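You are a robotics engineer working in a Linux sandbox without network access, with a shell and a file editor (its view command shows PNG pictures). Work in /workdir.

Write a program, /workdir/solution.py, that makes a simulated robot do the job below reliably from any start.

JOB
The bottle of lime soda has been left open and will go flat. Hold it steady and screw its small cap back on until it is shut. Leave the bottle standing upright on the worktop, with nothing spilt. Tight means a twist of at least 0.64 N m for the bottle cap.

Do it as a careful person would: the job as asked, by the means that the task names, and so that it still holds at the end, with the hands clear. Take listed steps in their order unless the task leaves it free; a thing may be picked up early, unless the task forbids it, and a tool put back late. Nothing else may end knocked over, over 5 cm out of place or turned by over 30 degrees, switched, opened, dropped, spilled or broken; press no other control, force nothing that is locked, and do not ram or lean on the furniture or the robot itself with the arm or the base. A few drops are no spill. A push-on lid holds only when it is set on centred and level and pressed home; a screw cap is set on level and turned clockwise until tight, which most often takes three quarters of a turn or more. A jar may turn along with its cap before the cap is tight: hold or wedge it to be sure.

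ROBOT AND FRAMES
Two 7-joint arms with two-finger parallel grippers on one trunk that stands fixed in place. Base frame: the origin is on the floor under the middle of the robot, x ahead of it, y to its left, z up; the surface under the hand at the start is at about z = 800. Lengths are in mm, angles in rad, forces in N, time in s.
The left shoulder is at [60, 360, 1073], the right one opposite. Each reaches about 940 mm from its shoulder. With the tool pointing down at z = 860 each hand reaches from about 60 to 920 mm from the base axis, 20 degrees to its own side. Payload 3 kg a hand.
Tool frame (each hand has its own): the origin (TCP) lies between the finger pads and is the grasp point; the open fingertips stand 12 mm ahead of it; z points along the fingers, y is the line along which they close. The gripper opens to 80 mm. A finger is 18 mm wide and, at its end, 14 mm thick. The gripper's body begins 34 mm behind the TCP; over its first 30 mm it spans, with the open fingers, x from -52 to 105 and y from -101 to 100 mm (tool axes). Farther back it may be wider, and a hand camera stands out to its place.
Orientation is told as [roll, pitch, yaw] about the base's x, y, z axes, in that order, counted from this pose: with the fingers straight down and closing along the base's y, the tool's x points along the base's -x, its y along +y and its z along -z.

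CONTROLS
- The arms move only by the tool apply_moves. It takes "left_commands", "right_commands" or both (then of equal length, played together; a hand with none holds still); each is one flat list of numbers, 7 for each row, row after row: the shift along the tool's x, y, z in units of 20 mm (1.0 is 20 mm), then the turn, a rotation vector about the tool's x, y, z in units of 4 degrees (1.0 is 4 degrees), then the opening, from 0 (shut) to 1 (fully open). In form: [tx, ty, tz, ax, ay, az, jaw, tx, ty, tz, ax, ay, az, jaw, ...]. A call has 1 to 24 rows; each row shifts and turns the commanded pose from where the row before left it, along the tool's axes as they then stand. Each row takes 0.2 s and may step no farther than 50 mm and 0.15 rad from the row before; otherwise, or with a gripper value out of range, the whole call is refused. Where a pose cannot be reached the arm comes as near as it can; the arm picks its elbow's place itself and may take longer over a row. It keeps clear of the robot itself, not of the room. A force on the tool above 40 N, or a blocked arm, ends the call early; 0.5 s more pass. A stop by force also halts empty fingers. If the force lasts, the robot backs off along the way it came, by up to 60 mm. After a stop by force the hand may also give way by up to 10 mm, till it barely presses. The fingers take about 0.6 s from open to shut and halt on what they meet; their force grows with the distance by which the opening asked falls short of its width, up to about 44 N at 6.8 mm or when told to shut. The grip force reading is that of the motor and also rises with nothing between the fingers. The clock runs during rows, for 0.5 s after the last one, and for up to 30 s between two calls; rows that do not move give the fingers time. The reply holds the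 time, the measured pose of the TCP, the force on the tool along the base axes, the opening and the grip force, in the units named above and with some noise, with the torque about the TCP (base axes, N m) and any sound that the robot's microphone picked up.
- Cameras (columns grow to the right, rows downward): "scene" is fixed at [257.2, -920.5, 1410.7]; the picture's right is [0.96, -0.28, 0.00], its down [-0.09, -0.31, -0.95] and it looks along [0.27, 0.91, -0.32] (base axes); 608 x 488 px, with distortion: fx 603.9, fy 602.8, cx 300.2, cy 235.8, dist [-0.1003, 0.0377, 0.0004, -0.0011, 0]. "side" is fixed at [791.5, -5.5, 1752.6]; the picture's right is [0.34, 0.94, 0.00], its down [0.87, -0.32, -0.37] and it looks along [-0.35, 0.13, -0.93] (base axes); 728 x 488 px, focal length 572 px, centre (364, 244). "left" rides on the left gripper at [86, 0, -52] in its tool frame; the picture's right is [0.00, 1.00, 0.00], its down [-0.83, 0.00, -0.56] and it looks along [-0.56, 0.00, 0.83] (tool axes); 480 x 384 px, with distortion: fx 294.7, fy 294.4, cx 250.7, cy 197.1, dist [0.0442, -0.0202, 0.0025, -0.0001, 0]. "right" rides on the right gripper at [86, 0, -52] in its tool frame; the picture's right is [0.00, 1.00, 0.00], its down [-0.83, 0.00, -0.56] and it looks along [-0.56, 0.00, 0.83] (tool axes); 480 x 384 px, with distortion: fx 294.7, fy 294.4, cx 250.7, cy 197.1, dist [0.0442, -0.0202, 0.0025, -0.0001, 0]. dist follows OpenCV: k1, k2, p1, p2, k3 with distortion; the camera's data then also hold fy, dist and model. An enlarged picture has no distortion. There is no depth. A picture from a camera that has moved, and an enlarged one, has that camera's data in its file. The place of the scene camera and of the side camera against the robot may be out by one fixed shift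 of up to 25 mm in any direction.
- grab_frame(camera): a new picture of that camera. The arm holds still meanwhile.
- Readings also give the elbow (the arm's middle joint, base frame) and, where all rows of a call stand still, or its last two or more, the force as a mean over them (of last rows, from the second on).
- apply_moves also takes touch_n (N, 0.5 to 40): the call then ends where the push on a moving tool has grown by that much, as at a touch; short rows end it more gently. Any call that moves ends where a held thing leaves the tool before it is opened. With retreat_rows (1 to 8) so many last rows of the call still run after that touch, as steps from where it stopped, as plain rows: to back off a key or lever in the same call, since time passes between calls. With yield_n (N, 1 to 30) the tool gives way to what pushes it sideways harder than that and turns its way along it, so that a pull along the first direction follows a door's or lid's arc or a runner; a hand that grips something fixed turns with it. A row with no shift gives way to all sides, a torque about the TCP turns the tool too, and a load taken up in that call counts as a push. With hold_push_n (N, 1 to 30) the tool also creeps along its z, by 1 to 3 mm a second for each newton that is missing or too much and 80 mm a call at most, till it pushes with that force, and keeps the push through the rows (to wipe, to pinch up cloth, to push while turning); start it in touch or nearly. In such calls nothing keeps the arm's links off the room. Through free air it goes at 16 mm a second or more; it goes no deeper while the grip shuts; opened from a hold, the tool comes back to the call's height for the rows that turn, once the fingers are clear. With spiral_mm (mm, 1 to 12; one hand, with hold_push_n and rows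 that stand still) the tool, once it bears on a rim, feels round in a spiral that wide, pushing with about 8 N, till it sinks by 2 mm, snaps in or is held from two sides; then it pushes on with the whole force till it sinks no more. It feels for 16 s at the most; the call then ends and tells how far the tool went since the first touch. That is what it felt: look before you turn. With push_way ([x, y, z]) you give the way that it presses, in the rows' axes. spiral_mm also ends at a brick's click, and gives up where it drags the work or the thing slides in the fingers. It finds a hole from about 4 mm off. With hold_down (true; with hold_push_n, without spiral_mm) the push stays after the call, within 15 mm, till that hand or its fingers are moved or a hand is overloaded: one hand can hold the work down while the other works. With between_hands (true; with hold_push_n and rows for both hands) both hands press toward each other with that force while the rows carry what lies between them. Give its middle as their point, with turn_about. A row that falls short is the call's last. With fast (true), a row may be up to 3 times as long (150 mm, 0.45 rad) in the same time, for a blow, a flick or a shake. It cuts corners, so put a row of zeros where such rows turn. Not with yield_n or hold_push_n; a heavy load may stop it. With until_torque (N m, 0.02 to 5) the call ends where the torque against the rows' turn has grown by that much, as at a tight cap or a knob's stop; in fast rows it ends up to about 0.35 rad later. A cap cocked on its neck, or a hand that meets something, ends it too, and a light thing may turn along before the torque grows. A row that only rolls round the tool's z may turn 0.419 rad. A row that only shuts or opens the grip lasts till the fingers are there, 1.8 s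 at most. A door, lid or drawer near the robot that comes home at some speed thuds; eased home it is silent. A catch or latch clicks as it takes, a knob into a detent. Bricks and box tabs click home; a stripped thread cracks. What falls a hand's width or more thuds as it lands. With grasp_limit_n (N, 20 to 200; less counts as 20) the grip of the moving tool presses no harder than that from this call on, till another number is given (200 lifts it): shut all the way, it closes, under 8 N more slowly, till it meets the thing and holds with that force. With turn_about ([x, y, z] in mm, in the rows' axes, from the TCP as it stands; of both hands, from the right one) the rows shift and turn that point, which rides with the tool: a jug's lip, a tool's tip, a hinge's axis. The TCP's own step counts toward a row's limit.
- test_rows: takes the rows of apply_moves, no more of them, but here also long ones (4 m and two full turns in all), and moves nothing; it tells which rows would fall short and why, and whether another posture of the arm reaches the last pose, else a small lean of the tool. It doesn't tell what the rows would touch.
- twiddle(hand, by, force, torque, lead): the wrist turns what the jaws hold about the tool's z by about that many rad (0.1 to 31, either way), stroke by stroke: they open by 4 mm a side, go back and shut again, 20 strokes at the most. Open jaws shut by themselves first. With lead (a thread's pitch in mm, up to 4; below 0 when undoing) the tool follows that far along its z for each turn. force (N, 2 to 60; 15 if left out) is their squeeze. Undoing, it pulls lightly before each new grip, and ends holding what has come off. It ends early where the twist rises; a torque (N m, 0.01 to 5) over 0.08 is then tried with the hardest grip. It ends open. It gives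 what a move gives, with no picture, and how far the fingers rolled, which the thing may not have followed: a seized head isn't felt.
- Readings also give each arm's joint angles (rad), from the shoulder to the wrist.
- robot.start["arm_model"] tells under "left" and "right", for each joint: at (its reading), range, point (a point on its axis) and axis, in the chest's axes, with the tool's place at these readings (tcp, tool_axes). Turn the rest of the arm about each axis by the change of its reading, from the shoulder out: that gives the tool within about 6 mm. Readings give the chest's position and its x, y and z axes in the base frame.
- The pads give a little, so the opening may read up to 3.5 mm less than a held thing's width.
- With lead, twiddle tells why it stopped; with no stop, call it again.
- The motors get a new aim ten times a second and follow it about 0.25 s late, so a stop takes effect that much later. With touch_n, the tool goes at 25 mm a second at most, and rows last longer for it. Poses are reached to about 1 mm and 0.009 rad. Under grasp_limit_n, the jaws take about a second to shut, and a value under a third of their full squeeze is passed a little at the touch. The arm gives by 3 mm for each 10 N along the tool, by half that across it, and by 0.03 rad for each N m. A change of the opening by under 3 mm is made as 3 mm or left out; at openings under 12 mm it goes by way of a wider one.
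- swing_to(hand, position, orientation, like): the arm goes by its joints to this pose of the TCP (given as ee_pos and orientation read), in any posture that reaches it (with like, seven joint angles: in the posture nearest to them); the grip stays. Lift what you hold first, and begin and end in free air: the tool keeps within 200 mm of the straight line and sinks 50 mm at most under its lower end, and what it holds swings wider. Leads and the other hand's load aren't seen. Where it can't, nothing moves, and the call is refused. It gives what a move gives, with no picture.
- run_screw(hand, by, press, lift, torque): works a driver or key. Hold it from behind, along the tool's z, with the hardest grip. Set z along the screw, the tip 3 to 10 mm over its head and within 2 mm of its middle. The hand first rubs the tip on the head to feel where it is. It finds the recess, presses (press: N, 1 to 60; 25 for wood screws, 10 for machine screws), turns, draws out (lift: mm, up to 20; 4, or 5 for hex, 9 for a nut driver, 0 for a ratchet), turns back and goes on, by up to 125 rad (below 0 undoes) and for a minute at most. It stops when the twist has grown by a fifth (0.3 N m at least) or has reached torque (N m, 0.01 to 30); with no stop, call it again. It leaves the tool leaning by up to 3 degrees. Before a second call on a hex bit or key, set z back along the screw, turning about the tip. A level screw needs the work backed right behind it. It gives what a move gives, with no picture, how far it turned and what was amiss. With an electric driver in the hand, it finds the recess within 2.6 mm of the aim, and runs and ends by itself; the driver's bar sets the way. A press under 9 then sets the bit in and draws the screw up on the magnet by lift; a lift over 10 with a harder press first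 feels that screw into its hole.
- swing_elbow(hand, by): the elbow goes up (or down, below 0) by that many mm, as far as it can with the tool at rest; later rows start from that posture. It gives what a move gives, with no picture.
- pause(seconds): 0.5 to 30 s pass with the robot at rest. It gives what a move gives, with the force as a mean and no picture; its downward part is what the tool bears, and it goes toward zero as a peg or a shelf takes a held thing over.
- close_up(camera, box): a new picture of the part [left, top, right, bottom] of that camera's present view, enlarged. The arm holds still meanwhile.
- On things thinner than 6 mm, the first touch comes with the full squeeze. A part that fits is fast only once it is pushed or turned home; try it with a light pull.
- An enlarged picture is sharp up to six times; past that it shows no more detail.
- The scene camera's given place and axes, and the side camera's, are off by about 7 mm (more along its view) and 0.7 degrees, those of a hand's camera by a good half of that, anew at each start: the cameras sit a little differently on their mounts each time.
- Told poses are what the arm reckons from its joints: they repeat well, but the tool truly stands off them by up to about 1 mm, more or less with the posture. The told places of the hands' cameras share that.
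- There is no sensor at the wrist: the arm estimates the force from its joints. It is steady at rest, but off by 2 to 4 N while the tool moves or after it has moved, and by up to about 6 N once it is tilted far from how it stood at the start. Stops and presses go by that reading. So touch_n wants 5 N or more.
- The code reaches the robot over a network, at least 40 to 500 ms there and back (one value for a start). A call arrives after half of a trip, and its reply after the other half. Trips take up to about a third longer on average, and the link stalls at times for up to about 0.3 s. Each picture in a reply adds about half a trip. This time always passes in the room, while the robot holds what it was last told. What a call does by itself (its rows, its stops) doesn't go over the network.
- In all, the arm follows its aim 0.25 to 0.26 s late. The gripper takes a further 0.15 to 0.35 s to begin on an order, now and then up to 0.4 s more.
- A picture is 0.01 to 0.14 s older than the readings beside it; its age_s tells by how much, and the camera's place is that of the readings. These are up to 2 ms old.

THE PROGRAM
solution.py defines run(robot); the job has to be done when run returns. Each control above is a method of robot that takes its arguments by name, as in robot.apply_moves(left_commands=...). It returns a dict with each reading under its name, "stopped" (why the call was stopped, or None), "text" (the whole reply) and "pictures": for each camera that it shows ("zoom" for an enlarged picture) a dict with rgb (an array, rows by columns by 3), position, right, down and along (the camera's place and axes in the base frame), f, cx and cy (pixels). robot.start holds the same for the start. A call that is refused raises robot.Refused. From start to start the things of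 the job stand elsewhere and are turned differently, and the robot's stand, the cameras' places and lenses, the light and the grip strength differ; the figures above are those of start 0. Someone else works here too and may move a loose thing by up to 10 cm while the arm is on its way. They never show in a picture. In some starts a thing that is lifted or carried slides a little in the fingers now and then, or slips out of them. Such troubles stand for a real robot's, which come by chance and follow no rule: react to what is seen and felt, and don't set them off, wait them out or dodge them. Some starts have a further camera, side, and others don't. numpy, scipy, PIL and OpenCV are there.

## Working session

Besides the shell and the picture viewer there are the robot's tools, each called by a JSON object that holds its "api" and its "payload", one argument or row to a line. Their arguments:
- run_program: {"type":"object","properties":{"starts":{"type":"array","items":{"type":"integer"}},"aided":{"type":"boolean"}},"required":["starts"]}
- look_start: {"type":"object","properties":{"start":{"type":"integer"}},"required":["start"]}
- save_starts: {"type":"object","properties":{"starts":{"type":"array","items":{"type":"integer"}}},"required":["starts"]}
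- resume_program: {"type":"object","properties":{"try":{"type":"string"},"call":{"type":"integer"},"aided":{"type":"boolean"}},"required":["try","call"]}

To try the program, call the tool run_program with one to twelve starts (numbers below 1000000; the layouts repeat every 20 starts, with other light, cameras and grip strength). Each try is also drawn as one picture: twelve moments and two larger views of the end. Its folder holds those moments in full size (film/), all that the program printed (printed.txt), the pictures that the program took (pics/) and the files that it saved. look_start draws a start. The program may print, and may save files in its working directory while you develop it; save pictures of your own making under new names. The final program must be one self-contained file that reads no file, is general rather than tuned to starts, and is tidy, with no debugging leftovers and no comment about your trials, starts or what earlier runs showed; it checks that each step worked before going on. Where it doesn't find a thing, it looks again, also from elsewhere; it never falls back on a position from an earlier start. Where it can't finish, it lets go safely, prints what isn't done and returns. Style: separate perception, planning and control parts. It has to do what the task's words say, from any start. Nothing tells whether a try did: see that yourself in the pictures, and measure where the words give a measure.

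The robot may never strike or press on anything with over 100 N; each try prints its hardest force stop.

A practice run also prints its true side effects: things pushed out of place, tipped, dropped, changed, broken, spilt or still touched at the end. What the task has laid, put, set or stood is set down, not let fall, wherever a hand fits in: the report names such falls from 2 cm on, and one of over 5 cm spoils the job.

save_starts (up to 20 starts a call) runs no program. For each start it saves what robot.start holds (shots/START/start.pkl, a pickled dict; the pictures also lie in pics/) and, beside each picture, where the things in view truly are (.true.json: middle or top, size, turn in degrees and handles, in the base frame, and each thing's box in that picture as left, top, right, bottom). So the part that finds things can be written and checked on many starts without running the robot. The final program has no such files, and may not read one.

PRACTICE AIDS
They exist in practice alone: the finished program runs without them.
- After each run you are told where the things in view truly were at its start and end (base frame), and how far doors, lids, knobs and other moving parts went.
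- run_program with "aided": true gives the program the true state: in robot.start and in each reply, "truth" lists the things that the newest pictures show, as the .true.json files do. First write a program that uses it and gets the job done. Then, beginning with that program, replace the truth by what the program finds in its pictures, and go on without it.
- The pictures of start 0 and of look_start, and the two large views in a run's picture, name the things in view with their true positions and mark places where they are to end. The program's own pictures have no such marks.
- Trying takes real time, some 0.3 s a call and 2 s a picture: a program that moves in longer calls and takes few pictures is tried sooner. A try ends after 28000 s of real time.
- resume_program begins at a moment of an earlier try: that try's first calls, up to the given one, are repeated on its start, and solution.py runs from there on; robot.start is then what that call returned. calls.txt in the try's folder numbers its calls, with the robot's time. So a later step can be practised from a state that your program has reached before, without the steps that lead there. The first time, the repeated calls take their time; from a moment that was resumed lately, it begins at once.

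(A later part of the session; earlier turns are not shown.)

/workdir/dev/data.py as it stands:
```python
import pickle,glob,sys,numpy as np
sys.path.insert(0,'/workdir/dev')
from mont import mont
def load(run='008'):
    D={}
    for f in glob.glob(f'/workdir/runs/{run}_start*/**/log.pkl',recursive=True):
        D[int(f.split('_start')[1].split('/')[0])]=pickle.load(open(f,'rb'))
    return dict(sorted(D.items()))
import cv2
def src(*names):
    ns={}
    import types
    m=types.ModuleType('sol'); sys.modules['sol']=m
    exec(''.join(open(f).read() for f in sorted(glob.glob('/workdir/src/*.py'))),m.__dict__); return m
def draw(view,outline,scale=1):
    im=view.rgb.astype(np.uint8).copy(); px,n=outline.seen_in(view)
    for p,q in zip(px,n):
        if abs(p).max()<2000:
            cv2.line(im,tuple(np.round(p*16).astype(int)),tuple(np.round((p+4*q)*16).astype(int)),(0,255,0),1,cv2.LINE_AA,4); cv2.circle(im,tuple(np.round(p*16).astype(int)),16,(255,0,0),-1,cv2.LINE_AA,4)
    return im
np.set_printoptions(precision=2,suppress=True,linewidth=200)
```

```bash
cd /workdir && ls && wc -l src/* && cat dev/mk.sh && python3 dev/calls.py 033_start40 20 48 q
```

```text
dev
pics
runs
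shots
solution.py
src
start0
   15 src/10_head.py
   19 src/15_dims.py
   67 src/20_geom.py
  179 src/30_view.py
  345 src/40_things.py
  405 src/50_plan.py
  191 src/60_control.py
  591 src/70_job.py
 1812 total
#!/bin/bash
cd /workdir
python3 - "$@" <<'P'
import glob,sys
parts=[open(f).read().strip('\n') for f in sorted(glob.glob('src/*.py'))]
s=parts[0]+'\n\n'+'\n\n\n'.join(parts[1:])+'\n'
s=s.replace('\n\n\n# ------------------------------------------------------------------ geometry','\n\n# ------------------------------------------------------------------ geometry')
if len(sys.argv)<2: s=''.join(l for l in s.splitlines(True) if not l.rstrip().endswith('# dbg'))
for f in sys.argv[1:]: s+=open(f).read()
open('solution.py','w').write(s); compile(s,'solution.py','exec')
P
20 grab_frame whole_view<survey<advance [('bottle o', [578.0, 144.0, 907.0], -95.0, 0)]
      fit fit_mount_error whole_view [-0.53 -0.09  0.05  0.   -0.    0.  ] 0.87
21 close_up part_view<survey<advance [('bottle o', [578.0, 144.0, 907.0], -95.0, 0)]
22 close_up part_view<survey<advance [('bottle o', [578.0, 144.0, 907.0], -95.0, 0)]
23 close_up part_view<survey<advance [('bottle o', [578.0, 144.0, 907.0], -95.0, 0)]
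24 close_up part_view<survey<advance [('bottle o', [578.0, 144.0, 907.0], -95.0, 0)]
25 close_up part_view<survey<advance [('bottle o', [578.0, 144.0, 907.0], -95.0, 0)]
26 close_up part_view<survey<advance [('bottle o', [578.0, 144.0, 907.0], -95.0, 0)]
27 close_up part_view<survey<advance [('bottle o', [578.0, 144.0, 907.0], -95.0, 0)]
28 close_up part_view<survey<advance [('bottle o', [578.0, 144.0, 907.0], -95.0, 0)]
29 pause settle<close_up<measure_bottle [('bottle o', [578.0, 144.0, 907.0], -95.0, 0)]
30 close_up part_view<close_up<measure_bottle [('bottle o', [578.0, 144.0, 907.0], -95.0, 0)]
      fit fit_upright measure_bottle [573.05 145.42 802.4 ] 0.84
31 pause settle<close_up<measure_bottle [('bottle o', [578.0, 144.0, 907.0], -95.0, 0)]
32 close_up part_view<close_up<measure_bottle [('bottle o', [578.0, 144.0, 907.0], -95.0, 0)]
      fit fit_upright measure_bottle [574.47 139.28 801.57] 0.82
33 pause settle<close_up<view_neck [('bottle o', [578.0, 144.0, 907.0], -95.0, 0)]
34 close_up part_view<close_up<view_neck [('bottle o', [578.0, 144.0, 907.0], -95.0, 0)]
      fit fit_upright fit_neck [574.46 144.66 800.  ] 1.0
      fit fit_capped_neck find_bottle [574.5  144.58 199.21] 0.53
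      fit fit_capped_neck find_bottle [576.69 141.91 209.92] 0.32
35 pause settle<close_up<find_cap [('bottle o', [578.0, 144.0, 907.0], -95.0, 0)]
36 close_up part_view<close_up<find_cap [('bottle o', [578.0, 144.0, 907.0], -95.0, 0)]
37 pause settle<close_up<find_cap [('bottle o', [578.0, 144.0, 907.0], -95.0, 0)]
38 close_up part_view<close_up<find_cap [('bottle o', [578.0, 144.0, 907.0], -95.0, 0)]
39 pause settle<close_up<find_cap [('bottle o', [578.0, 144.0, 907.0], -95.0, 0)]
40 close_up part_view<close_up<find_cap [('bottle o', [578.0, 144.0, 907.0], -95.0, 0)]
41 pause settle<close_up<find_cap [('bottle o', [578.0, 144.0, 907.0], -95.0, 0)]
42 close_up part_view<close_up<find_cap [('bottle o', [578.0, 144.0, 907.0], -95.0, 0)]
      fit fit_loose_cap find_cap [371.28 290.16   0.  ] 0.06
      fit fit_loose_cap find_cap [726.57 -80.94   0.  ] 1.0
      fit fit_loose_cap find_cap [ 362.1  -231.11    0.  ] 0.34
      fit fit_loose_cap find_cap [ 352.82 -279.08    0.  ] 0.11
43 pause settle<close_up<tell_ends [('bottle o', [578.0, 144.0, 907.0], -95.0, 0)]
44 close_up part_view<close_up<tell_ends [('bottle o', [578.0, 144.0, 907.0], -95.0, 0)]
      fit fit_loose_cap tell_ends [726.41 -80.95   0.  ] 1.0
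45 35.3 r swing<wait_at<clear_for 0 {} [419.5, -440.4, 1220.0] [0.0, -0.002, -0.002] F [0.1, -0.7, 0.3] T [0.23, 0.08, 0.01] w 80.0 0.1 ('q', array([-0.23, -0.6 ,  0.01,  2.26,  0.01,  1.48, -0.22]))  
46 39.3 l swing<hold_bottle<cap_bottle 0 {} [434.7, 234.2, 1219.2] [2.321, 1.567, -1.391] F [-0.3, -0.6, 0.0] T [-0.08, -0.01, 0.43] w 80.0 0.1 ('q', array([-0.41, -1.22,  0.62,  2.94,  2.33,  0.88,  1.33]))  
47 41.4 l move<approach_bottle<hold_bottle 10 {} [435.0, 233.8, 1029.1] [-2.777, 1.569, -0.209] F [0.2, 1.2, -0.9] T [-0.15, 0.08, 0.16] w 80.0 0.1 ('q', array([ 0.88, -0.72, -0.91,  3.03,  2.59,  0.8 , -0.19]))  
48 42.3 l grip<release_bottle<back_off 1 {'grasp_limit_n': 200.0} [435.0, 234.4, 1029.5] [2.562, 1.571, -1.15] F [0.3, 1.0, -0.8] T [-0.19, 0.05, 0.31] w 80.0 0.0 ('q', array([ 0.88, -0.73, -0.9 ,  3.03,  2.59,  0.79, -0.19]))  
```

```bash
cd /workdir && cat src/10_head* src/15_dims* src/20_geom* src/30_view*
```

```text
"""Screws the cap back onto an open soda bottle with two arms.

One hand holds the bottle from the side, and first brings it within the other arm's reach if need be.
The other hand picks the cap up from above, sets it on the neck and turns it until the twist shows it tight.
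The parts of this file: dimensions, geometry, perception, planning, control, and the job's steps.
Lengths are in mm, angles in rad, forces in N and torques in N m; places are in the base frame.
"""
from dataclasses import dataclass

import cv2
import numpy as np
from scipy import ndimage
from scipy.optimize import least_squares
from scipy.spatial.transform import Rotation

# ------------------------------------------------------------------ dimensions

WORKTOP = 800.0                 # its rough height; each thing's own height is taken from the pictures
HANDS = ("left", "right")

# The bottle, with heights counted from its foot. The ring is the white one that stays on the neck.
BOTTLE_RADIUS, BOTTLE_HEIGHT = 32.0, 214.0
BOTTLE_FACETS = 12              # its wall is not quite round to the touch
LABEL_RADIUS = 32.3
LABEL_BANDS = ((81.2, 95.4), (137.1, 142.3))
RING_OUTER, RING_INNER, RING_LOW, RING_TOP = 15.2, 13.1, 195.2, 198.7

# The cap, with heights counted from its open edge. Its top edge is rounded, so its outline is a little lower.
CAP_RADIUS, CAP_HEIGHT = 15.7, 16.0
CAP_CROWN_RADIUS, CAP_CROWN_HEIGHT = 15.35, 15.5
CAP_BELOW = 14.4                # its open edge, from the TCP of a hand whose fingertips just clear the worktop
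CAP_SEATED, CAP_SHUT = 206.5, 201.0     # its open edge over the bottle's foot: just set on, and screwed down
THREAD_LEAD = 2.9
TIGHT = 0.64
# ------------------------------------------------------------------ geometry

UP = np.array([0.0, 0.0, 1.0])
FINGERS_DOWN = np.diag([-1.0, 1.0, -1.0])


def unit(v):
    return v / np.linalg.norm(v, axis=-1, keepdims=True)


def turn(axis, angle):
    """The matrix of a turn about a unit axis."""
    x, y, z = axis
    k = np.array([[0.0, -z, y], [z, 0.0, -x], [-y, x, 0.0]])
    return np.eye(3) + np.sin(angle) * k + (1.0 - np.cos(angle)) * k @ k


def levelling(axis):
    """The matrix of the least turn that sets a nearly upright axis upright."""
    return Rotation.from_rotvec(np.cross(axis, UP)).as_matrix()


def bearing(v):
    return float(np.arctan2(v[1], v[0]))


def way(heading):
    return np.array([np.cos(heading), np.sin(heading), 0.0])


def wrapped(angle):
    return np.arctan2(np.sin(angle), np.cos(angle))


def at_height(place, z):
    return np.array([place[0], place[1], z], float)


def apart(a, b):
    """The distance between places, seen from above."""
    return np.linalg.norm(np.asarray(a)[..., :2] - np.asarray(b)[..., :2], axis=-1)


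def axes_of(orientation):
    """The tool's axes for a roll, pitch and yaw."""
    return Rotation.from_euler("xyz", orientation).as_matrix() @ FINGERS_DOWN


def orientation_of(axes):
    """The roll, pitch and yaw of the tool's axes; with the fingers level, where they are ambiguous, the roll is 0."""
    spin = axes @ FINGERS_DOWN
    upright = np.hypot(spin[2, 1], spin[2, 2])
    roll = np.arctan2(spin[2, 1], spin[2, 2]) if upright > 1e-6 else 0.0
    yaw = bearing(np.cross(spin @ turn([1.0, 0.0, 0.0], -roll)[:, 1], UP))
    return [float(roll), float(np.arctan2(-spin[2, 0], upright)), float(yaw)]


def from_above(heading, lean=0.0):
    """Tool axes with the fingers down, or leaning forward, and the camera looking toward the heading."""
    return turn(UP, heading) @ turn([0.0, 1.0, 0.0], -lean) @ FINGERS_DOWN


def from_side(heading):
    """Tool axes with the fingers level toward the heading and the camera on top."""
    return np.column_stack([UP, np.cross(way(heading), UP), way(heading)])


# ------------------------------------------------------------------ perception: pictures and outlines

WHITE, PURPLE = 0, 1


@dataclass
class Mount:
    """A hand camera's place, and its right, down and along as rows, in the tool frame."""
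    position: np.ndarray
    axes: np.ndarray

    @staticmethod
    def as_told(picture, tcp, tool):
        axes = Rotation.from_matrix([picture["right"], picture["down"], picture["along"]]).as_matrix()
        return Mount((np.array(picture["position"]) - tcp) @ tool, axes @ tool)

    def corrected(self, error):
        """The mount after a shift and a turn, both in the camera's axes."""
        return Mount(self.position + error[:3] @ self.axes, Rotation.from_rotvec(error[3:]).as_matrix() @ self.axes)


class View:
    """A picture from a hand's camera, with the poses of the tool and of the camera."""

    def __init__(self, picture, mount, tcp, tool):
        self.rgb = np.asarray(picture["rgb"], np.float32)
        self.tcp, self.tool = tcp, tool
        self.position, self.axes = tcp + tool @ mount.position, mount.axes @ tool.T
        self.focal = np.array([picture["f"], picture.get("fy", picture["f"])], float)
        self.centre = np.array([picture["cx"], picture["cy"]], float)
        self.dist = np.asarray(picture.get("dist", np.zeros(5)), float)
        self.size = np.array(self.rgb.shape[1::-1])
        red, green, blue = cv2.split(cv2.GaussianBlur(self.rgb, (0, 0), 1.0))
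        self.channels = np.stack([self.rgb.min(axis=2),
                                  400.0 * (np.minimum(red, blue) - green) / (red + green + blue + 40.0)])

    def project(self, points):
        """Columns and rows of points; those behind the camera fall far outside the picture."""
        local = (np.asarray(points, float) - self.position) @ self.axes.T
        depth = np.maximum(local[..., 2], 1e-3)
        x, y = np.clip(local[..., 0] / depth, -9, 9), np.clip(local[..., 1] / depth, -9, 9)
        k1, k2, p1, p2, k3 = self.dist
        r2 = np.minimum(x * x + y * y, 1.5)
        radial = 1.0 + k1 * r2 + k2 * r2 ** 2 + k3 * r2 ** 3
        bent = np.stack([x * radial + 2 * p1 * x * y + p2 * (r2 + 2 * x * x),
                         y * radial + 2 * p2 * x * y + p1 * (r2 + 2 * y * y)], axis=-1)
        return np.where(local[..., 2:] > 1.0, bent * self.focal + self.centre, -1e4)

    def on_level(self, pixel, z):
        """Where the ray through a pixel meets the height z, or None."""
        flat = (np.asarray(pixel, float) - self.centre) / self.focal
        x, y = cv2.undistortPoints(flat.reshape(1, 1, 2), np.eye(3), self.dist)[0, 0]
        ray = np.array([x, y, 1.0]) @ self.axes
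        reach = (z - self.position[2]) / ray[2] if abs(ray[2]) > 0.05 else -1.0
        return self.position + reach * ray if reach > 0 else None

    def shows(self, pixels, border=3):
        return np.all((pixels >= border) & (pixels < self.size - border), axis=-1)

    def pixels_per_mm(self, point):
        return self.focal[0] / max((point - self.position) @ self.axes[2], 1.0)


@dataclass
class Outline:
    """Points on a thing's edges, the edges' directions, points on their stronger side, and the channel to use."""
    points: np.ndarray
    tangents: np.ndarray
    inner: np.ndarray
    channel: np.ndarray

    @staticmethod
    def join(*parts):
        return Outline(*(np.concatenate([getattr(part, name) for part in parts])
                         for name in ("points", "tangents", "inner", "channel")))

    def placed(self, origin, axes=np.eye(3)):
        return Outline(self.points @ axes.T + origin, self.tangents @ axes.T,
                       self.inner @ axes.T + origin, self.channel)

    def seen_in(self, view):
        """The points' pixels and the unit normals toward the stronger side."""
        pixels = view.project(self.points)
        along = view.project(self.points + 0.1 * self.tangents) - pixels
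        normals = along[:, ::-1] * [1.0, -1.0] / (np.linalg.norm(along, axis=1, keepdims=True) + 1e-9)
        side = np.sum(normals * (view.project(self.inner) - pixels), axis=1)
        return pixels, normals * np.where(side < 0, -1.0, 1.0)[:, None]


def line_edge(start, end, inward, count, channel=WHITE):
    points = np.linspace(start, end, count)
    tangent = unit(np.subtract(end, start, dtype=float))
    return Outline(points, np.tile(tangent, (count, 1)), points + inward, np.full(count, channel))


def arc_edge(radius, z, angles, inward, channel=WHITE):
    """Part of a circle about the z axis; inward is the step (outward, up) to the stronger side."""
    out = np.column_stack([np.cos(angles), np.sin(angles), np.zeros(len(angles))])
    points = radius * out + z * UP
    return Outline(points, np.cross(UP, out), points + inward[0] * out + inward[1] * UP,
                   np.full(len(angles), channel))


def flank_edges(radius, low, high, eye, count, channel=WHITE):
    """The two sides of a cylinder about the z axis, as seen from the eye."""
    half = np.arccos(min(radius / max(np.hypot(eye[0], eye[1]), 1e-6), 1.0))
    outs = [way(bearing(eye) + side * half) for side in (-1, 1)]
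    return Outline.join(*(line_edge(radius * out + low * UP, radius * out + high * UP, -out, count, channel)
                          for out in outs))


@dataclass
class Fit:
    """What was fitted, and the share of its edge points that the picture bears out."""
    values: object
    support: float


def sample(layers, channel, pixels):
    index = np.broadcast_to(channel.reshape((-1,) + (1,) * (pixels.ndim - 2)), pixels.shape[:-1])
    return ndimage.map_coordinates(layers, [index, pixels[..., 1], pixels[..., 0]], order=1, mode="nearest")


def slope_across(view, channel, pixels, normals, blur):
    """How fast each point's channel rises along its normal, at an array of pixels for each point."""
    layers = ndimage.gaussian_filter(view.channels, (0, blur, blur))
    step = normals[:, None, :]
    rise = sample(layers, channel, pixels + step) - sample(layers, channel, pixels - step)
    return rise * view.shows(pixels)


def best_overlay(view, outline, reach):
    """The outline's pixels, shifted by up to reach mm and scaled a little so as to lie best on the edges."""
    pixels, normals = outline.seen_in(view)
    reach = reach * view.pixels_per_mm(outline.points.mean(axis=0))
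    stride = max(reach / 20.0, 1.0)
    steps = np.arange(-reach, reach + 0.1, stride)
    shifts = np.stack(np.meshgrid(steps, steps), axis=-1).reshape(-1, 1, 2)
    middle = pixels.mean(axis=0)
    trials = np.concatenate([middle + scale * (pixels - middle) + shifts for scale in np.linspace(0.91, 1.09, 7)])
    slope = slope_across(view, outline.channel, trials.transpose(1, 0, 2), normals, max(stride, 1.2))
    return trials[np.argmax(np.tanh(slope / 15.0).sum(axis=0))]


def nearest_edges(view, channel, pixels, normals, reach):
    """For each point, the distance along its normal to the clearest edge within reach, and that edge's slope."""
    steps = np.arange(-reach, reach + 0.01, 0.25)
    slope = slope_across(view, channel, pixels[:, None] + steps[:, None] * normals[:, None], normals, 1.0)
    peak = np.zeros(slope.shape, bool)
    peak[:, 1:-1] = (slope[:, 1:-1] >= slope[:, :-2]) & (slope[:, 1:-1] > slope[:, 2:])
    best = np.argmax(slope * peak * np.exp(-0.5 * (steps / reach) ** 2), axis=1)
    return steps[best], (slope * peak)[np.arange(len(best)), best]


def fit_outline(view, shape, guess, spread, reach):
    """Fits shape(values), an Outline, to the edges in a view.

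    The values start at guess and are held to it as far as spread says; the outline may lie off by reach mm.
    """
    guess, spread = np.asarray(guess, float), np.asarray(spread, float)
    outline = shape(guess)
    pixels, normals = best_overlay(view, outline, reach), outline.seen_in(view)[1]
    values = guess
    for search, softness in ((6.0, 50.0), (6.0, 1.5), (4.0, 1.0), (2.5, 0.7)):
        offset, slope = nearest_edges(view, outline.channel, pixels, normals, search)
        edges = pixels + offset[:, None] * normals
        weights = np.sqrt(np.clip(slope / 20.0, 0.0, 1.0))

        def cost(trial):
            miss = np.sum((view.project(shape(trial).points) - edges) * normals, axis=1)
            return np.concatenate([weights * softness * np.arctan(miss / softness), (trial - guess) / spread])

        values = least_squares(cost, values, x_scale=spread, max_nfev=15).x
        pixels, normals = shape(values).seen_in(view)
    slack = max(1.5, 0.45 * view.pixels_per_mm(outline.points.mean(axis=0)))
    borne_out = (np.abs(np.sum((pixels - edges) * normals, axis=1)) < slack) & (slope > 4.0)
    return Fit(values, float(borne_out.mean()))
```

```bash
cd /workdir && cat src/40_things*
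```

```text
# ------------------------------------------------------------------ perception: the things

def finger_outline(width):
    """The edges of the white plates on the fingers at that opening, in the tool frame."""
    front, tip, heel = 9.0, 10.4, -5.2
    inner, outer, step, knee = width / 2 + np.array([9.1, 14.0, 7.7, 15.4])
    return Outline.join(*(edge for s in (-1.0, 1.0) for edge in (
        line_edge([front, s * inner, heel + 2], [front, s * inner, tip - 1.5], [0, s, 0], 14),
        line_edge([front, s * outer, heel + 2], [front, s * outer, tip - 3], [0, -s, 0], 10),
        line_edge([front, s * (inner + 1.2), tip], [front, s * (outer - 2), tip], [0, 0, -1], 6),
        line_edge([front - 2, s * step, heel], [3 - front, s * step, heel], [0, s, 0], 12),
        line_edge([front, s * (knee + 1), heel - 1.5], [front, s * (knee + 4.7), heel - 7], [0, -s, 0], 8))))


def cap_outline(eye):
    """The silhouette of a cap whose open edge is centred on the origin; eye is the camera in that frame."""
    half = np.arccos(min(CAP_RADIUS / max(np.hypot(eye[0], eye[1]), 1e-6), 1.0))
    near = bearing(eye) + np.linspace(-1, 1, 24) * (half - 0.15)
    far = bearing(eye) + np.pi + np.linspace(-1, 1, 28) * (np.pi - half - 0.1)
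    return Outline.join(arc_edge(CAP_RADIUS, 0.0, near, (-1.0, 0.5)),
                        arc_edge(CAP_CROWN_RADIUS, CAP_CROWN_HEIGHT, far, (-1.0, -0.5)),
                        flank_edges(CAP_RADIUS, 3.0, 12.0, eye, 6))


def ring_outline(eye, whole):
    """The edges of the neck's ring, seen from above; unless whole, only the half that a cap over it leaves."""
    near = bearing(eye) + np.linspace(-1.3, 1.3, 24)
    parts = [arc_edge(RING_OUTER, RING_LOW, near, (-1.0, 0.5)), arc_edge(RING_INNER, RING_TOP, near, (1.0, 0.0))]
    if whole:
        parts.append(arc_edge(RING_OUTER, RING_TOP, bearing(eye) + np.linspace(1.6, 2 * np.pi - 1.6, 28), (-1, -0.5)))
    return Outline.join(*parts)


def label_outline(eye):
    """The edges of the label's purple bands and of its white middle, for a bottle whose foot is at the origin."""
    near = bearing(eye) + np.linspace(-1.1, 1.1, 13)
    parts = [flank_edges(LABEL_RADIUS, LABEL_BANDS[0][1] + 4, LABEL_BANDS[1][0] - 4, eye, 10),
             flank_edges(LABEL_RADIUS, LABEL_BANDS[0][0] + 3, LABEL_BANDS[0][1] - 3, eye, 4, PURPLE)]
    for low, high in LABEL_BANDS:
        parts += [arc_edge(LABEL_RADIUS, low, near, (0.0, 1.0), PURPLE),
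                  arc_edge(LABEL_RADIUS, high, near, (0.0, -1.0), PURPLE)]
    return Outline.join(*parts)


def fit_mount_error(view, width):
    """The shift and turn by which a camera sits off from the view's pose, judged by the open fingers in it."""
    fingers = finger_outline(width)

    def shape(error):
        spin = Rotation.from_rotvec(error[3:] @ view.axes).as_matrix()
        return fingers.placed(view.position + spin @ (view.tcp - view.position - error[:3] @ view.axes), spin @ view.tool)

    return fit_outline(view, shape, np.zeros(6), [3.0, 3.0, 4.0, 0.008, 0.008, 0.012], 12.0)


def fit_upright(view, outline, place, rise, reach):
    """Fits the place of an upright round thing, given as outline(eye); its height may be off by about rise."""
    return fit_outline(view, lambda at: outline(view.position - at).placed(at), place, [reach, reach, rise], reach)


def fit_neck(view, foot, whole=False):
    return fit_upright(view, lambda eye: ring_outline(eye, whole), foot, 0.02, 6.0)


def fit_capped_neck(view, foot):
    """Fits x and y of the neck, and the height of the cap's open edge over the bottle's foot."""
    def shape(values):
        neck = np.array([values[0], values[1], foot[2]])
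        edge = neck + values[2] * UP
        ring = arc_edge(RING_OUTER, RING_LOW, bearing(view.position - neck) + np.linspace(-1.2, 1.2, 30), (-1.0, 0.5))
        return Outline.join(ring.placed(neck), cap_outline(view.position - edge).placed(edge))

    fits = [fit_outline(view, shape, [foot[0], foot[1], height], [6.0, 6.0, 2.0], 8.0)
            for height in (CAP_SHUT, CAP_SEATED)]
    return max(fits, key=lambda fit: fit.support)


@dataclass
class LooseCap:
    """A cap on the worktop: the place under its middle, and the way that its closed end faces."""
    place: np.ndarray
    crown: np.ndarray

    @property
    def is_flat(self):
        return abs(self.crown[2]) > 0.5

    @property
    def is_upright(self):
        return self.crown[2] > 0.5

    @property
    def middle(self):
        return self.place + (CAP_HEIGHT / 2 if self.is_flat else CAP_RADIUS) * UP

    def facing(self, eye):
        """The same cap, taken to have its closed end toward the eye."""
        return LooseCap(self.place, self.crown * np.copysign(1.0, self.crown @ (eye - self.middle)))

    def frame(self):
        """The middle of its open edge, and its axes."""
        across = np.array([0.0, 1.0, 0.0]) if self.is_flat else np.cross(UP, self.crown)
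        return self.middle - CAP_HEIGHT / 2 * self.crown, np.column_stack([np.cross(across, self.crown), across, self.crown])

    def points(self, margin=0.0):
        edge, own = self.frame()
        return cylinder_points(-margin * UP, CAP_RADIUS + margin, CAP_HEIGHT + 2 * margin) @ own.T + edge


def fit_loose_cap(view, guess, reach):
    """Fits a LooseCap to its silhouette, which doesn't tell its ends apart: they stay as in the guess."""
    seen = guess.facing(view.position)

    def cap_of(values):
        return LooseCap(at_height(values, guess.place[2]), turn(UP, values[2]) @ seen.crown)

    def shape(values):
        edge, own = cap_of(values).frame()
        return cap_outline((view.position - edge) @ own).placed(edge, own)

    fit = fit_outline(view, shape, [guess.place[0], guess.place[1], 0.0], [reach, reach, 0.3], reach)
    cap = cap_of(fit.values)
    return Fit(LooseCap(cap.place, cap.crown * (seen.crown @ guess.crown)), fit.support)


def with_ends_told(view, cap):
    """The cap the right way round: its open end shows as a bright rim round a darker hollow."""
    seen = cap.facing(view.position)
    edge, own = seen.frame()

    def brightness(radii):
        rings = [arc_edge(radius, CAP_HEIGHT, np.linspace(0, 2 * np.pi, 36), (0, 0)).placed(edge, own) for radius in radii]
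        return np.array([sample(view.channels, ring.channel, view.project(ring.points)) for ring in rings])

    rim, inside = brightness((13.5, 14.2, 14.9)).max(axis=0), brightness((5.0, 8.0, 11.0)).mean(axis=0)
    print("hollow %.2f" % np.mean(inside / rim), "cos %.2f" % (seen.crown @ unit(view.position - seen.middle)))  # dbg
    return LooseCap(cap.place, -seen.crown) if np.mean(inside / rim) < 0.88 else seen


@dataclass
class HeldCap:
    """Where the middle of a held cap's open edge lies in the tool frame, and its tilt about the line of the grip."""
    x: float
    y: float
    z: float
    tilt: float

    def edge(self, tcp, axes):
        return tcp + axes @ [self.x, self.y, self.z]

    def axes(self, axes):
        return axes @ turn([0.0, 1.0, 0.0], self.tilt) @ FINGERS_DOWN

    def pose_at(self, edge, heading):
        """The tool's pose that holds the cap level there."""
        axes = from_above(heading) @ turn([0.0, 1.0, 0.0], -self.tilt)
        return edge - axes @ [self.x, self.y, self.z], axes


def fit_held_cap(view):
    def shape(values):
        cap = HeldCap(*values)
        edge, own = cap.edge(view.tcp, view.tool), cap.axes(view.tool)
        return cap_outline((view.position - edge) @ own).placed(edge, own)

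    return fit_outline(view, shape, [0.0, 0.0, CAP_BELOW, 0.0], [3.0, 1.0, 2.0, 0.1], 6.0)


@dataclass
class HeldBottle:
    """A bottle in a level hand, in the tool frame: the point that it swings about, and the middle of its ring."""
    pivot: np.ndarray
    ring: np.ndarray

    @property
    def axis(self):
        return unit(self.ring - self.pivot)

    @property
    def length(self):
        return np.linalg.norm(self.ring - self.pivot)


def fit_held_bottle(view, held):
    """Fits the middle of the ring, for a bottle that may have slid down in the fingers and swung between them."""
    def shape(ring):
        own = levelling(view.tool @ unit(ring - held.pivot)).T
        foot = view.tcp + view.tool @ ring - RING_TOP * own[:, 2]
        return ring_outline((view.position - foot) @ own, True).placed(foot, own)

    fits = []
    for slide in (0.0, 7.0, 14.0):
        fits.append(fit_outline(view, shape, held.ring - slide * held.axis, [5.0, 5.0, 5.0], 10.0))
        if fits[-1].support > 0.8:
            break
    return max(fits, key=lambda fit: fit.support)


def spot_bottle(view):
    """The foot of the place on the worktop that best explains the purple in a picture, or None."""
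    purple = view.channels[PURPLE]
    rows, columns = np.nonzero(ndimage.binary_opening(purple > np.median(purple) + 25.0, np.ones((2, 2))))
    feet = []
    for index in np.linspace(0, len(rows) - 1, min(len(rows), 60)).astype(int):
        point = view.on_level((columns[index], rows[index]), WORKTOP + np.mean(LABEL_BANDS[0]))
        if point is not None:
            facing = bearing(point - view.position)
            feet += [at_height(point + LABEL_RADIUS * way(facing + side), WORKTOP) for side in (-0.8, 0.0, 0.8)]
    if not feet:
        return None
    feet = np.array(feet)
    toward = np.arctan2(*(view.position - feet)[:, 1::-1].T)[:, None] + np.linspace(-1.0, 1.0, 7)
    wall = feet[:, None] + LABEL_RADIUS * np.stack([np.cos(toward), np.sin(toward), 0 * toward], axis=-1)

    def purple_at(z):
        pixels = view.project(wall + z * UP)
        values = sample(view.channels, np.full(len(feet), PURPLE), pixels) - np.median(purple)
        return np.mean(np.clip(values / 40.0, 0.0, 1.0) * view.shows(pixels), axis=1)

    lower, upper = (purple_at(np.mean(band)) for band in LABEL_BANDS)
    score = lower + 0.7 * upper - purple_at(np.mean(LABEL_BANDS) + 4.0) - purple_at(LABEL_BANDS[0][0] - 14.0)
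    return feet[np.argmax(score)] if score.max() > 0.45 else None


def silhouette(view, points, grow=0):
    """A mask of the pixels within the points' convex hull."""
    mask = np.zeros(view.rgb.shape[:2], np.uint8)
    pixels = view.project(points)
    pixels = pixels[np.all(np.abs(pixels) < 5000, axis=1)].astype(np.int32)
    if len(pixels) > 2:
        cv2.fillConvexPoly(mask, cv2.convexHull(pixels), 1)
    return cv2.dilate(mask, np.ones((2 * grow + 1, 2 * grow + 1), np.uint8)) > 0


def cylinder_points(foot, radius, height):
    rim = arc_edge(radius, 0.0, np.linspace(0, 2 * np.pi, 24, endpoint=False), (0, 0)).points + foot
    return np.concatenate([rim, rim + height * UP])


def bottle_mask(view, foot):
    return silhouette(view, np.concatenate([cylinder_points(foot, BOTTLE_RADIUS + 4, 165.0),
                                            cylinder_points(foot, RING_OUTER + 4, BOTTLE_HEIGHT)]), 5)


def finger_mask(view):
    """A mask of the pixels that the hand's own open fingers take up."""
    corners = np.array([[x, y, z] for x in (-12, 12) for y, z in ((37, 14), (57, 14), (37, -30), (80, -30))], float)
    return np.any([silhouette(view, corners * [1, s, 1] @ view.tool.T + view.tcp, 7) for s in (-1, 1)], axis=0)


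def cap_guesses(view, blob, pixel):
    """The caps that would look most like a blob round that pixel, one flat and some on their sides, and how like."""
    scored = []
    for crown in [UP] + [way(heading) for heading in np.radians(np.arange(0.0, 180.0, 15.0))]:
        middle = view.on_level(pixel, LooseCap(WORKTOP * UP, crown).middle[2])
        if middle is None or np.linalg.norm(middle - view.position) > 1000.0:
            return [], 0.0
        cap = LooseCap(at_height(middle, WORKTOP), crown)
        expected = silhouette(view, cap.points())
        scored.append((np.sum(expected & blob) / np.sum(expected | blob), cap))
    scored[1:] = sorted(scored[1:], key=lambda entry: -entry[0])[:4]
    return [cap for _, cap in scored], max(overlap for overlap, _ in scored)


def spot_caps(view, hidden):
    """For each white blob of about the cap's size, the likeliest first, the guesses of how the cap lies there."""
    white = cv2.GaussianBlur(view.channels[WHITE], (0, 0), 1.0)
    ground = float(np.percentile(white, 35))
    found = []
    for threshold in (ground + 30.0, ground + 60.0, ground + 100.0):
        _, labels, stats, middles = cv2.connectedComponentsWithStats((white > threshold).astype(np.uint8))
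        areas = stats[:, cv2.CC_STAT_AREA]
        for index in np.flatnonzero((areas >= 40) & (areas < 3000)):
            blob = labels == index
            colour = view.rgb[blob].mean(axis=0)
            if colour.min() > 0.68 * colour.max() and hidden[blob].mean() < 0.6:
                found.append(cap_guesses(view, blob, middles[index]))
    spots = []
    for guesses, overlap in sorted(found, key=lambda entry: -entry[1]):
        if overlap > 0.58 and all(apart(guesses[0].place, other[0].place) > CAP_RADIUS for other in spots):
            spots.append(guesses)
    return spots


def busy_pixels(view, valid):
    """A mask of what is not bare worktop: brighter, coloured, or with fine edges as clear glass has."""
    soft = cv2.GaussianBlur(view.rgb, (0, 0), 1.5)
    shade = soft.mean(axis=2)
    ground = np.median(soft[valid & (shade <= np.percentile(shade[valid], 70))], axis=0)
    tone = np.log((soft + 0.5 * ground + 8.0) / (1.5 * ground + 8.0))
    unlike = (tone.mean(axis=2) > 0.75) | (np.ptp(tone, axis=2) > 0.35)
    grey = np.log(view.rgb.mean(axis=2) + 0.5 * ground.mean() + 5.0)
    detail = cv2.GaussianBlur(grey, (0, 0), 0.9) - cv2.GaussianBlur(grey, (0, 0), 1.8)
    energy = np.sqrt(cv2.GaussianBlur(detail ** 2, (0, 0), 2.5))
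    grain, marbling = 1.75 * np.median(energy[valid & ~unlike]), 0.013
    edgy = (energy > np.hypot(grain, marbling)) & valid
    span = 2 * int(0.05 * view.focal[0]) + 1
    disc = cv2.getStructuringElement(cv2.MORPH_ELLIPSE, (span, span))
    padded = np.pad(edgy.astype(np.uint8), span)
    return unlike | (cv2.morphologyEx(padded, cv2.MORPH_CLOSE, disc)[span:-span, span:-span] > 0)


class WorktopMap:
    """Where the worktop is bare and where something stands on it, the bottle and the cap aside."""
    CELL = 5.0
    CORNER = np.array([300.0, -700.0])
    SHAPE = (180, 280)

    def __init__(self, views, bottle, cap):
        cells = np.stack(np.indices(self.SHAPE), axis=-1) * self.CELL + self.CORNER
        cells = np.concatenate([cells, np.full(self.SHAPE + (1,), WORKTOP)], axis=-1)
        seen, busy = np.zeros(self.SHAPE), np.zeros(self.SHAPE)
        for view in views:
            valid = ~finger_mask(view) & ~bottle_mask(view, bottle)
            pixels = view.project(cells)
            column, row = np.moveaxis(np.clip(np.round(pixels), 0, view.size - 1).astype(int), -1, 0)
            usable = view.shows(pixels, 8) & valid[row, column]
            seen += usable
            busy += usable & busy_pixels(view, valid)[row, column]
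        taken = ndimage.binary_opening(busy > 0.55 * seen)
        if cap is not None:
            taken &= apart(cells, cap.place) > 45.0
        bare = ~taken & ((seen > 0) | (apart(cells, bottle) < 130.0))
        labels, _ = ndimage.label(ndimage.binary_opening(bare, iterations=2))
        bare = labels == np.argmax(np.bincount(labels[labels > 0], minlength=2))
        hull = np.zeros(self.SHAPE, np.uint8)
        cv2.fillConvexPoly(hull, cv2.convexHull(np.argwhere(bare & (seen > 0))[:, ::-1].astype(np.int32)), 1)
        behind_edge = np.maximum.accumulate(hull, axis=0) > 0
        things = taken & ndimage.binary_erosion(behind_edge, iterations=5, border_value=1)
        self._room = ndimage.distance_transform_edt(bare & behind_edge) * self.CELL
        self._gap = ndimage.distance_transform_edt(~things) * self.CELL

    def _read(self, table, places):
        index = (np.asarray(places, float)[..., :2] - self.CORNER) / self.CELL
        return ndimage.map_coordinates(table, np.moveaxis(np.atleast_2d(index), -1, 0), order=1, mode="nearest")

    def room(self, places):
        """The radius of bare worktop around each place."""
        return self._read(self._room, places)

    def gap(self, places):
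        """The distance from each place to the nearest thing on the worktop."""
        return self._read(self._gap, places)
```

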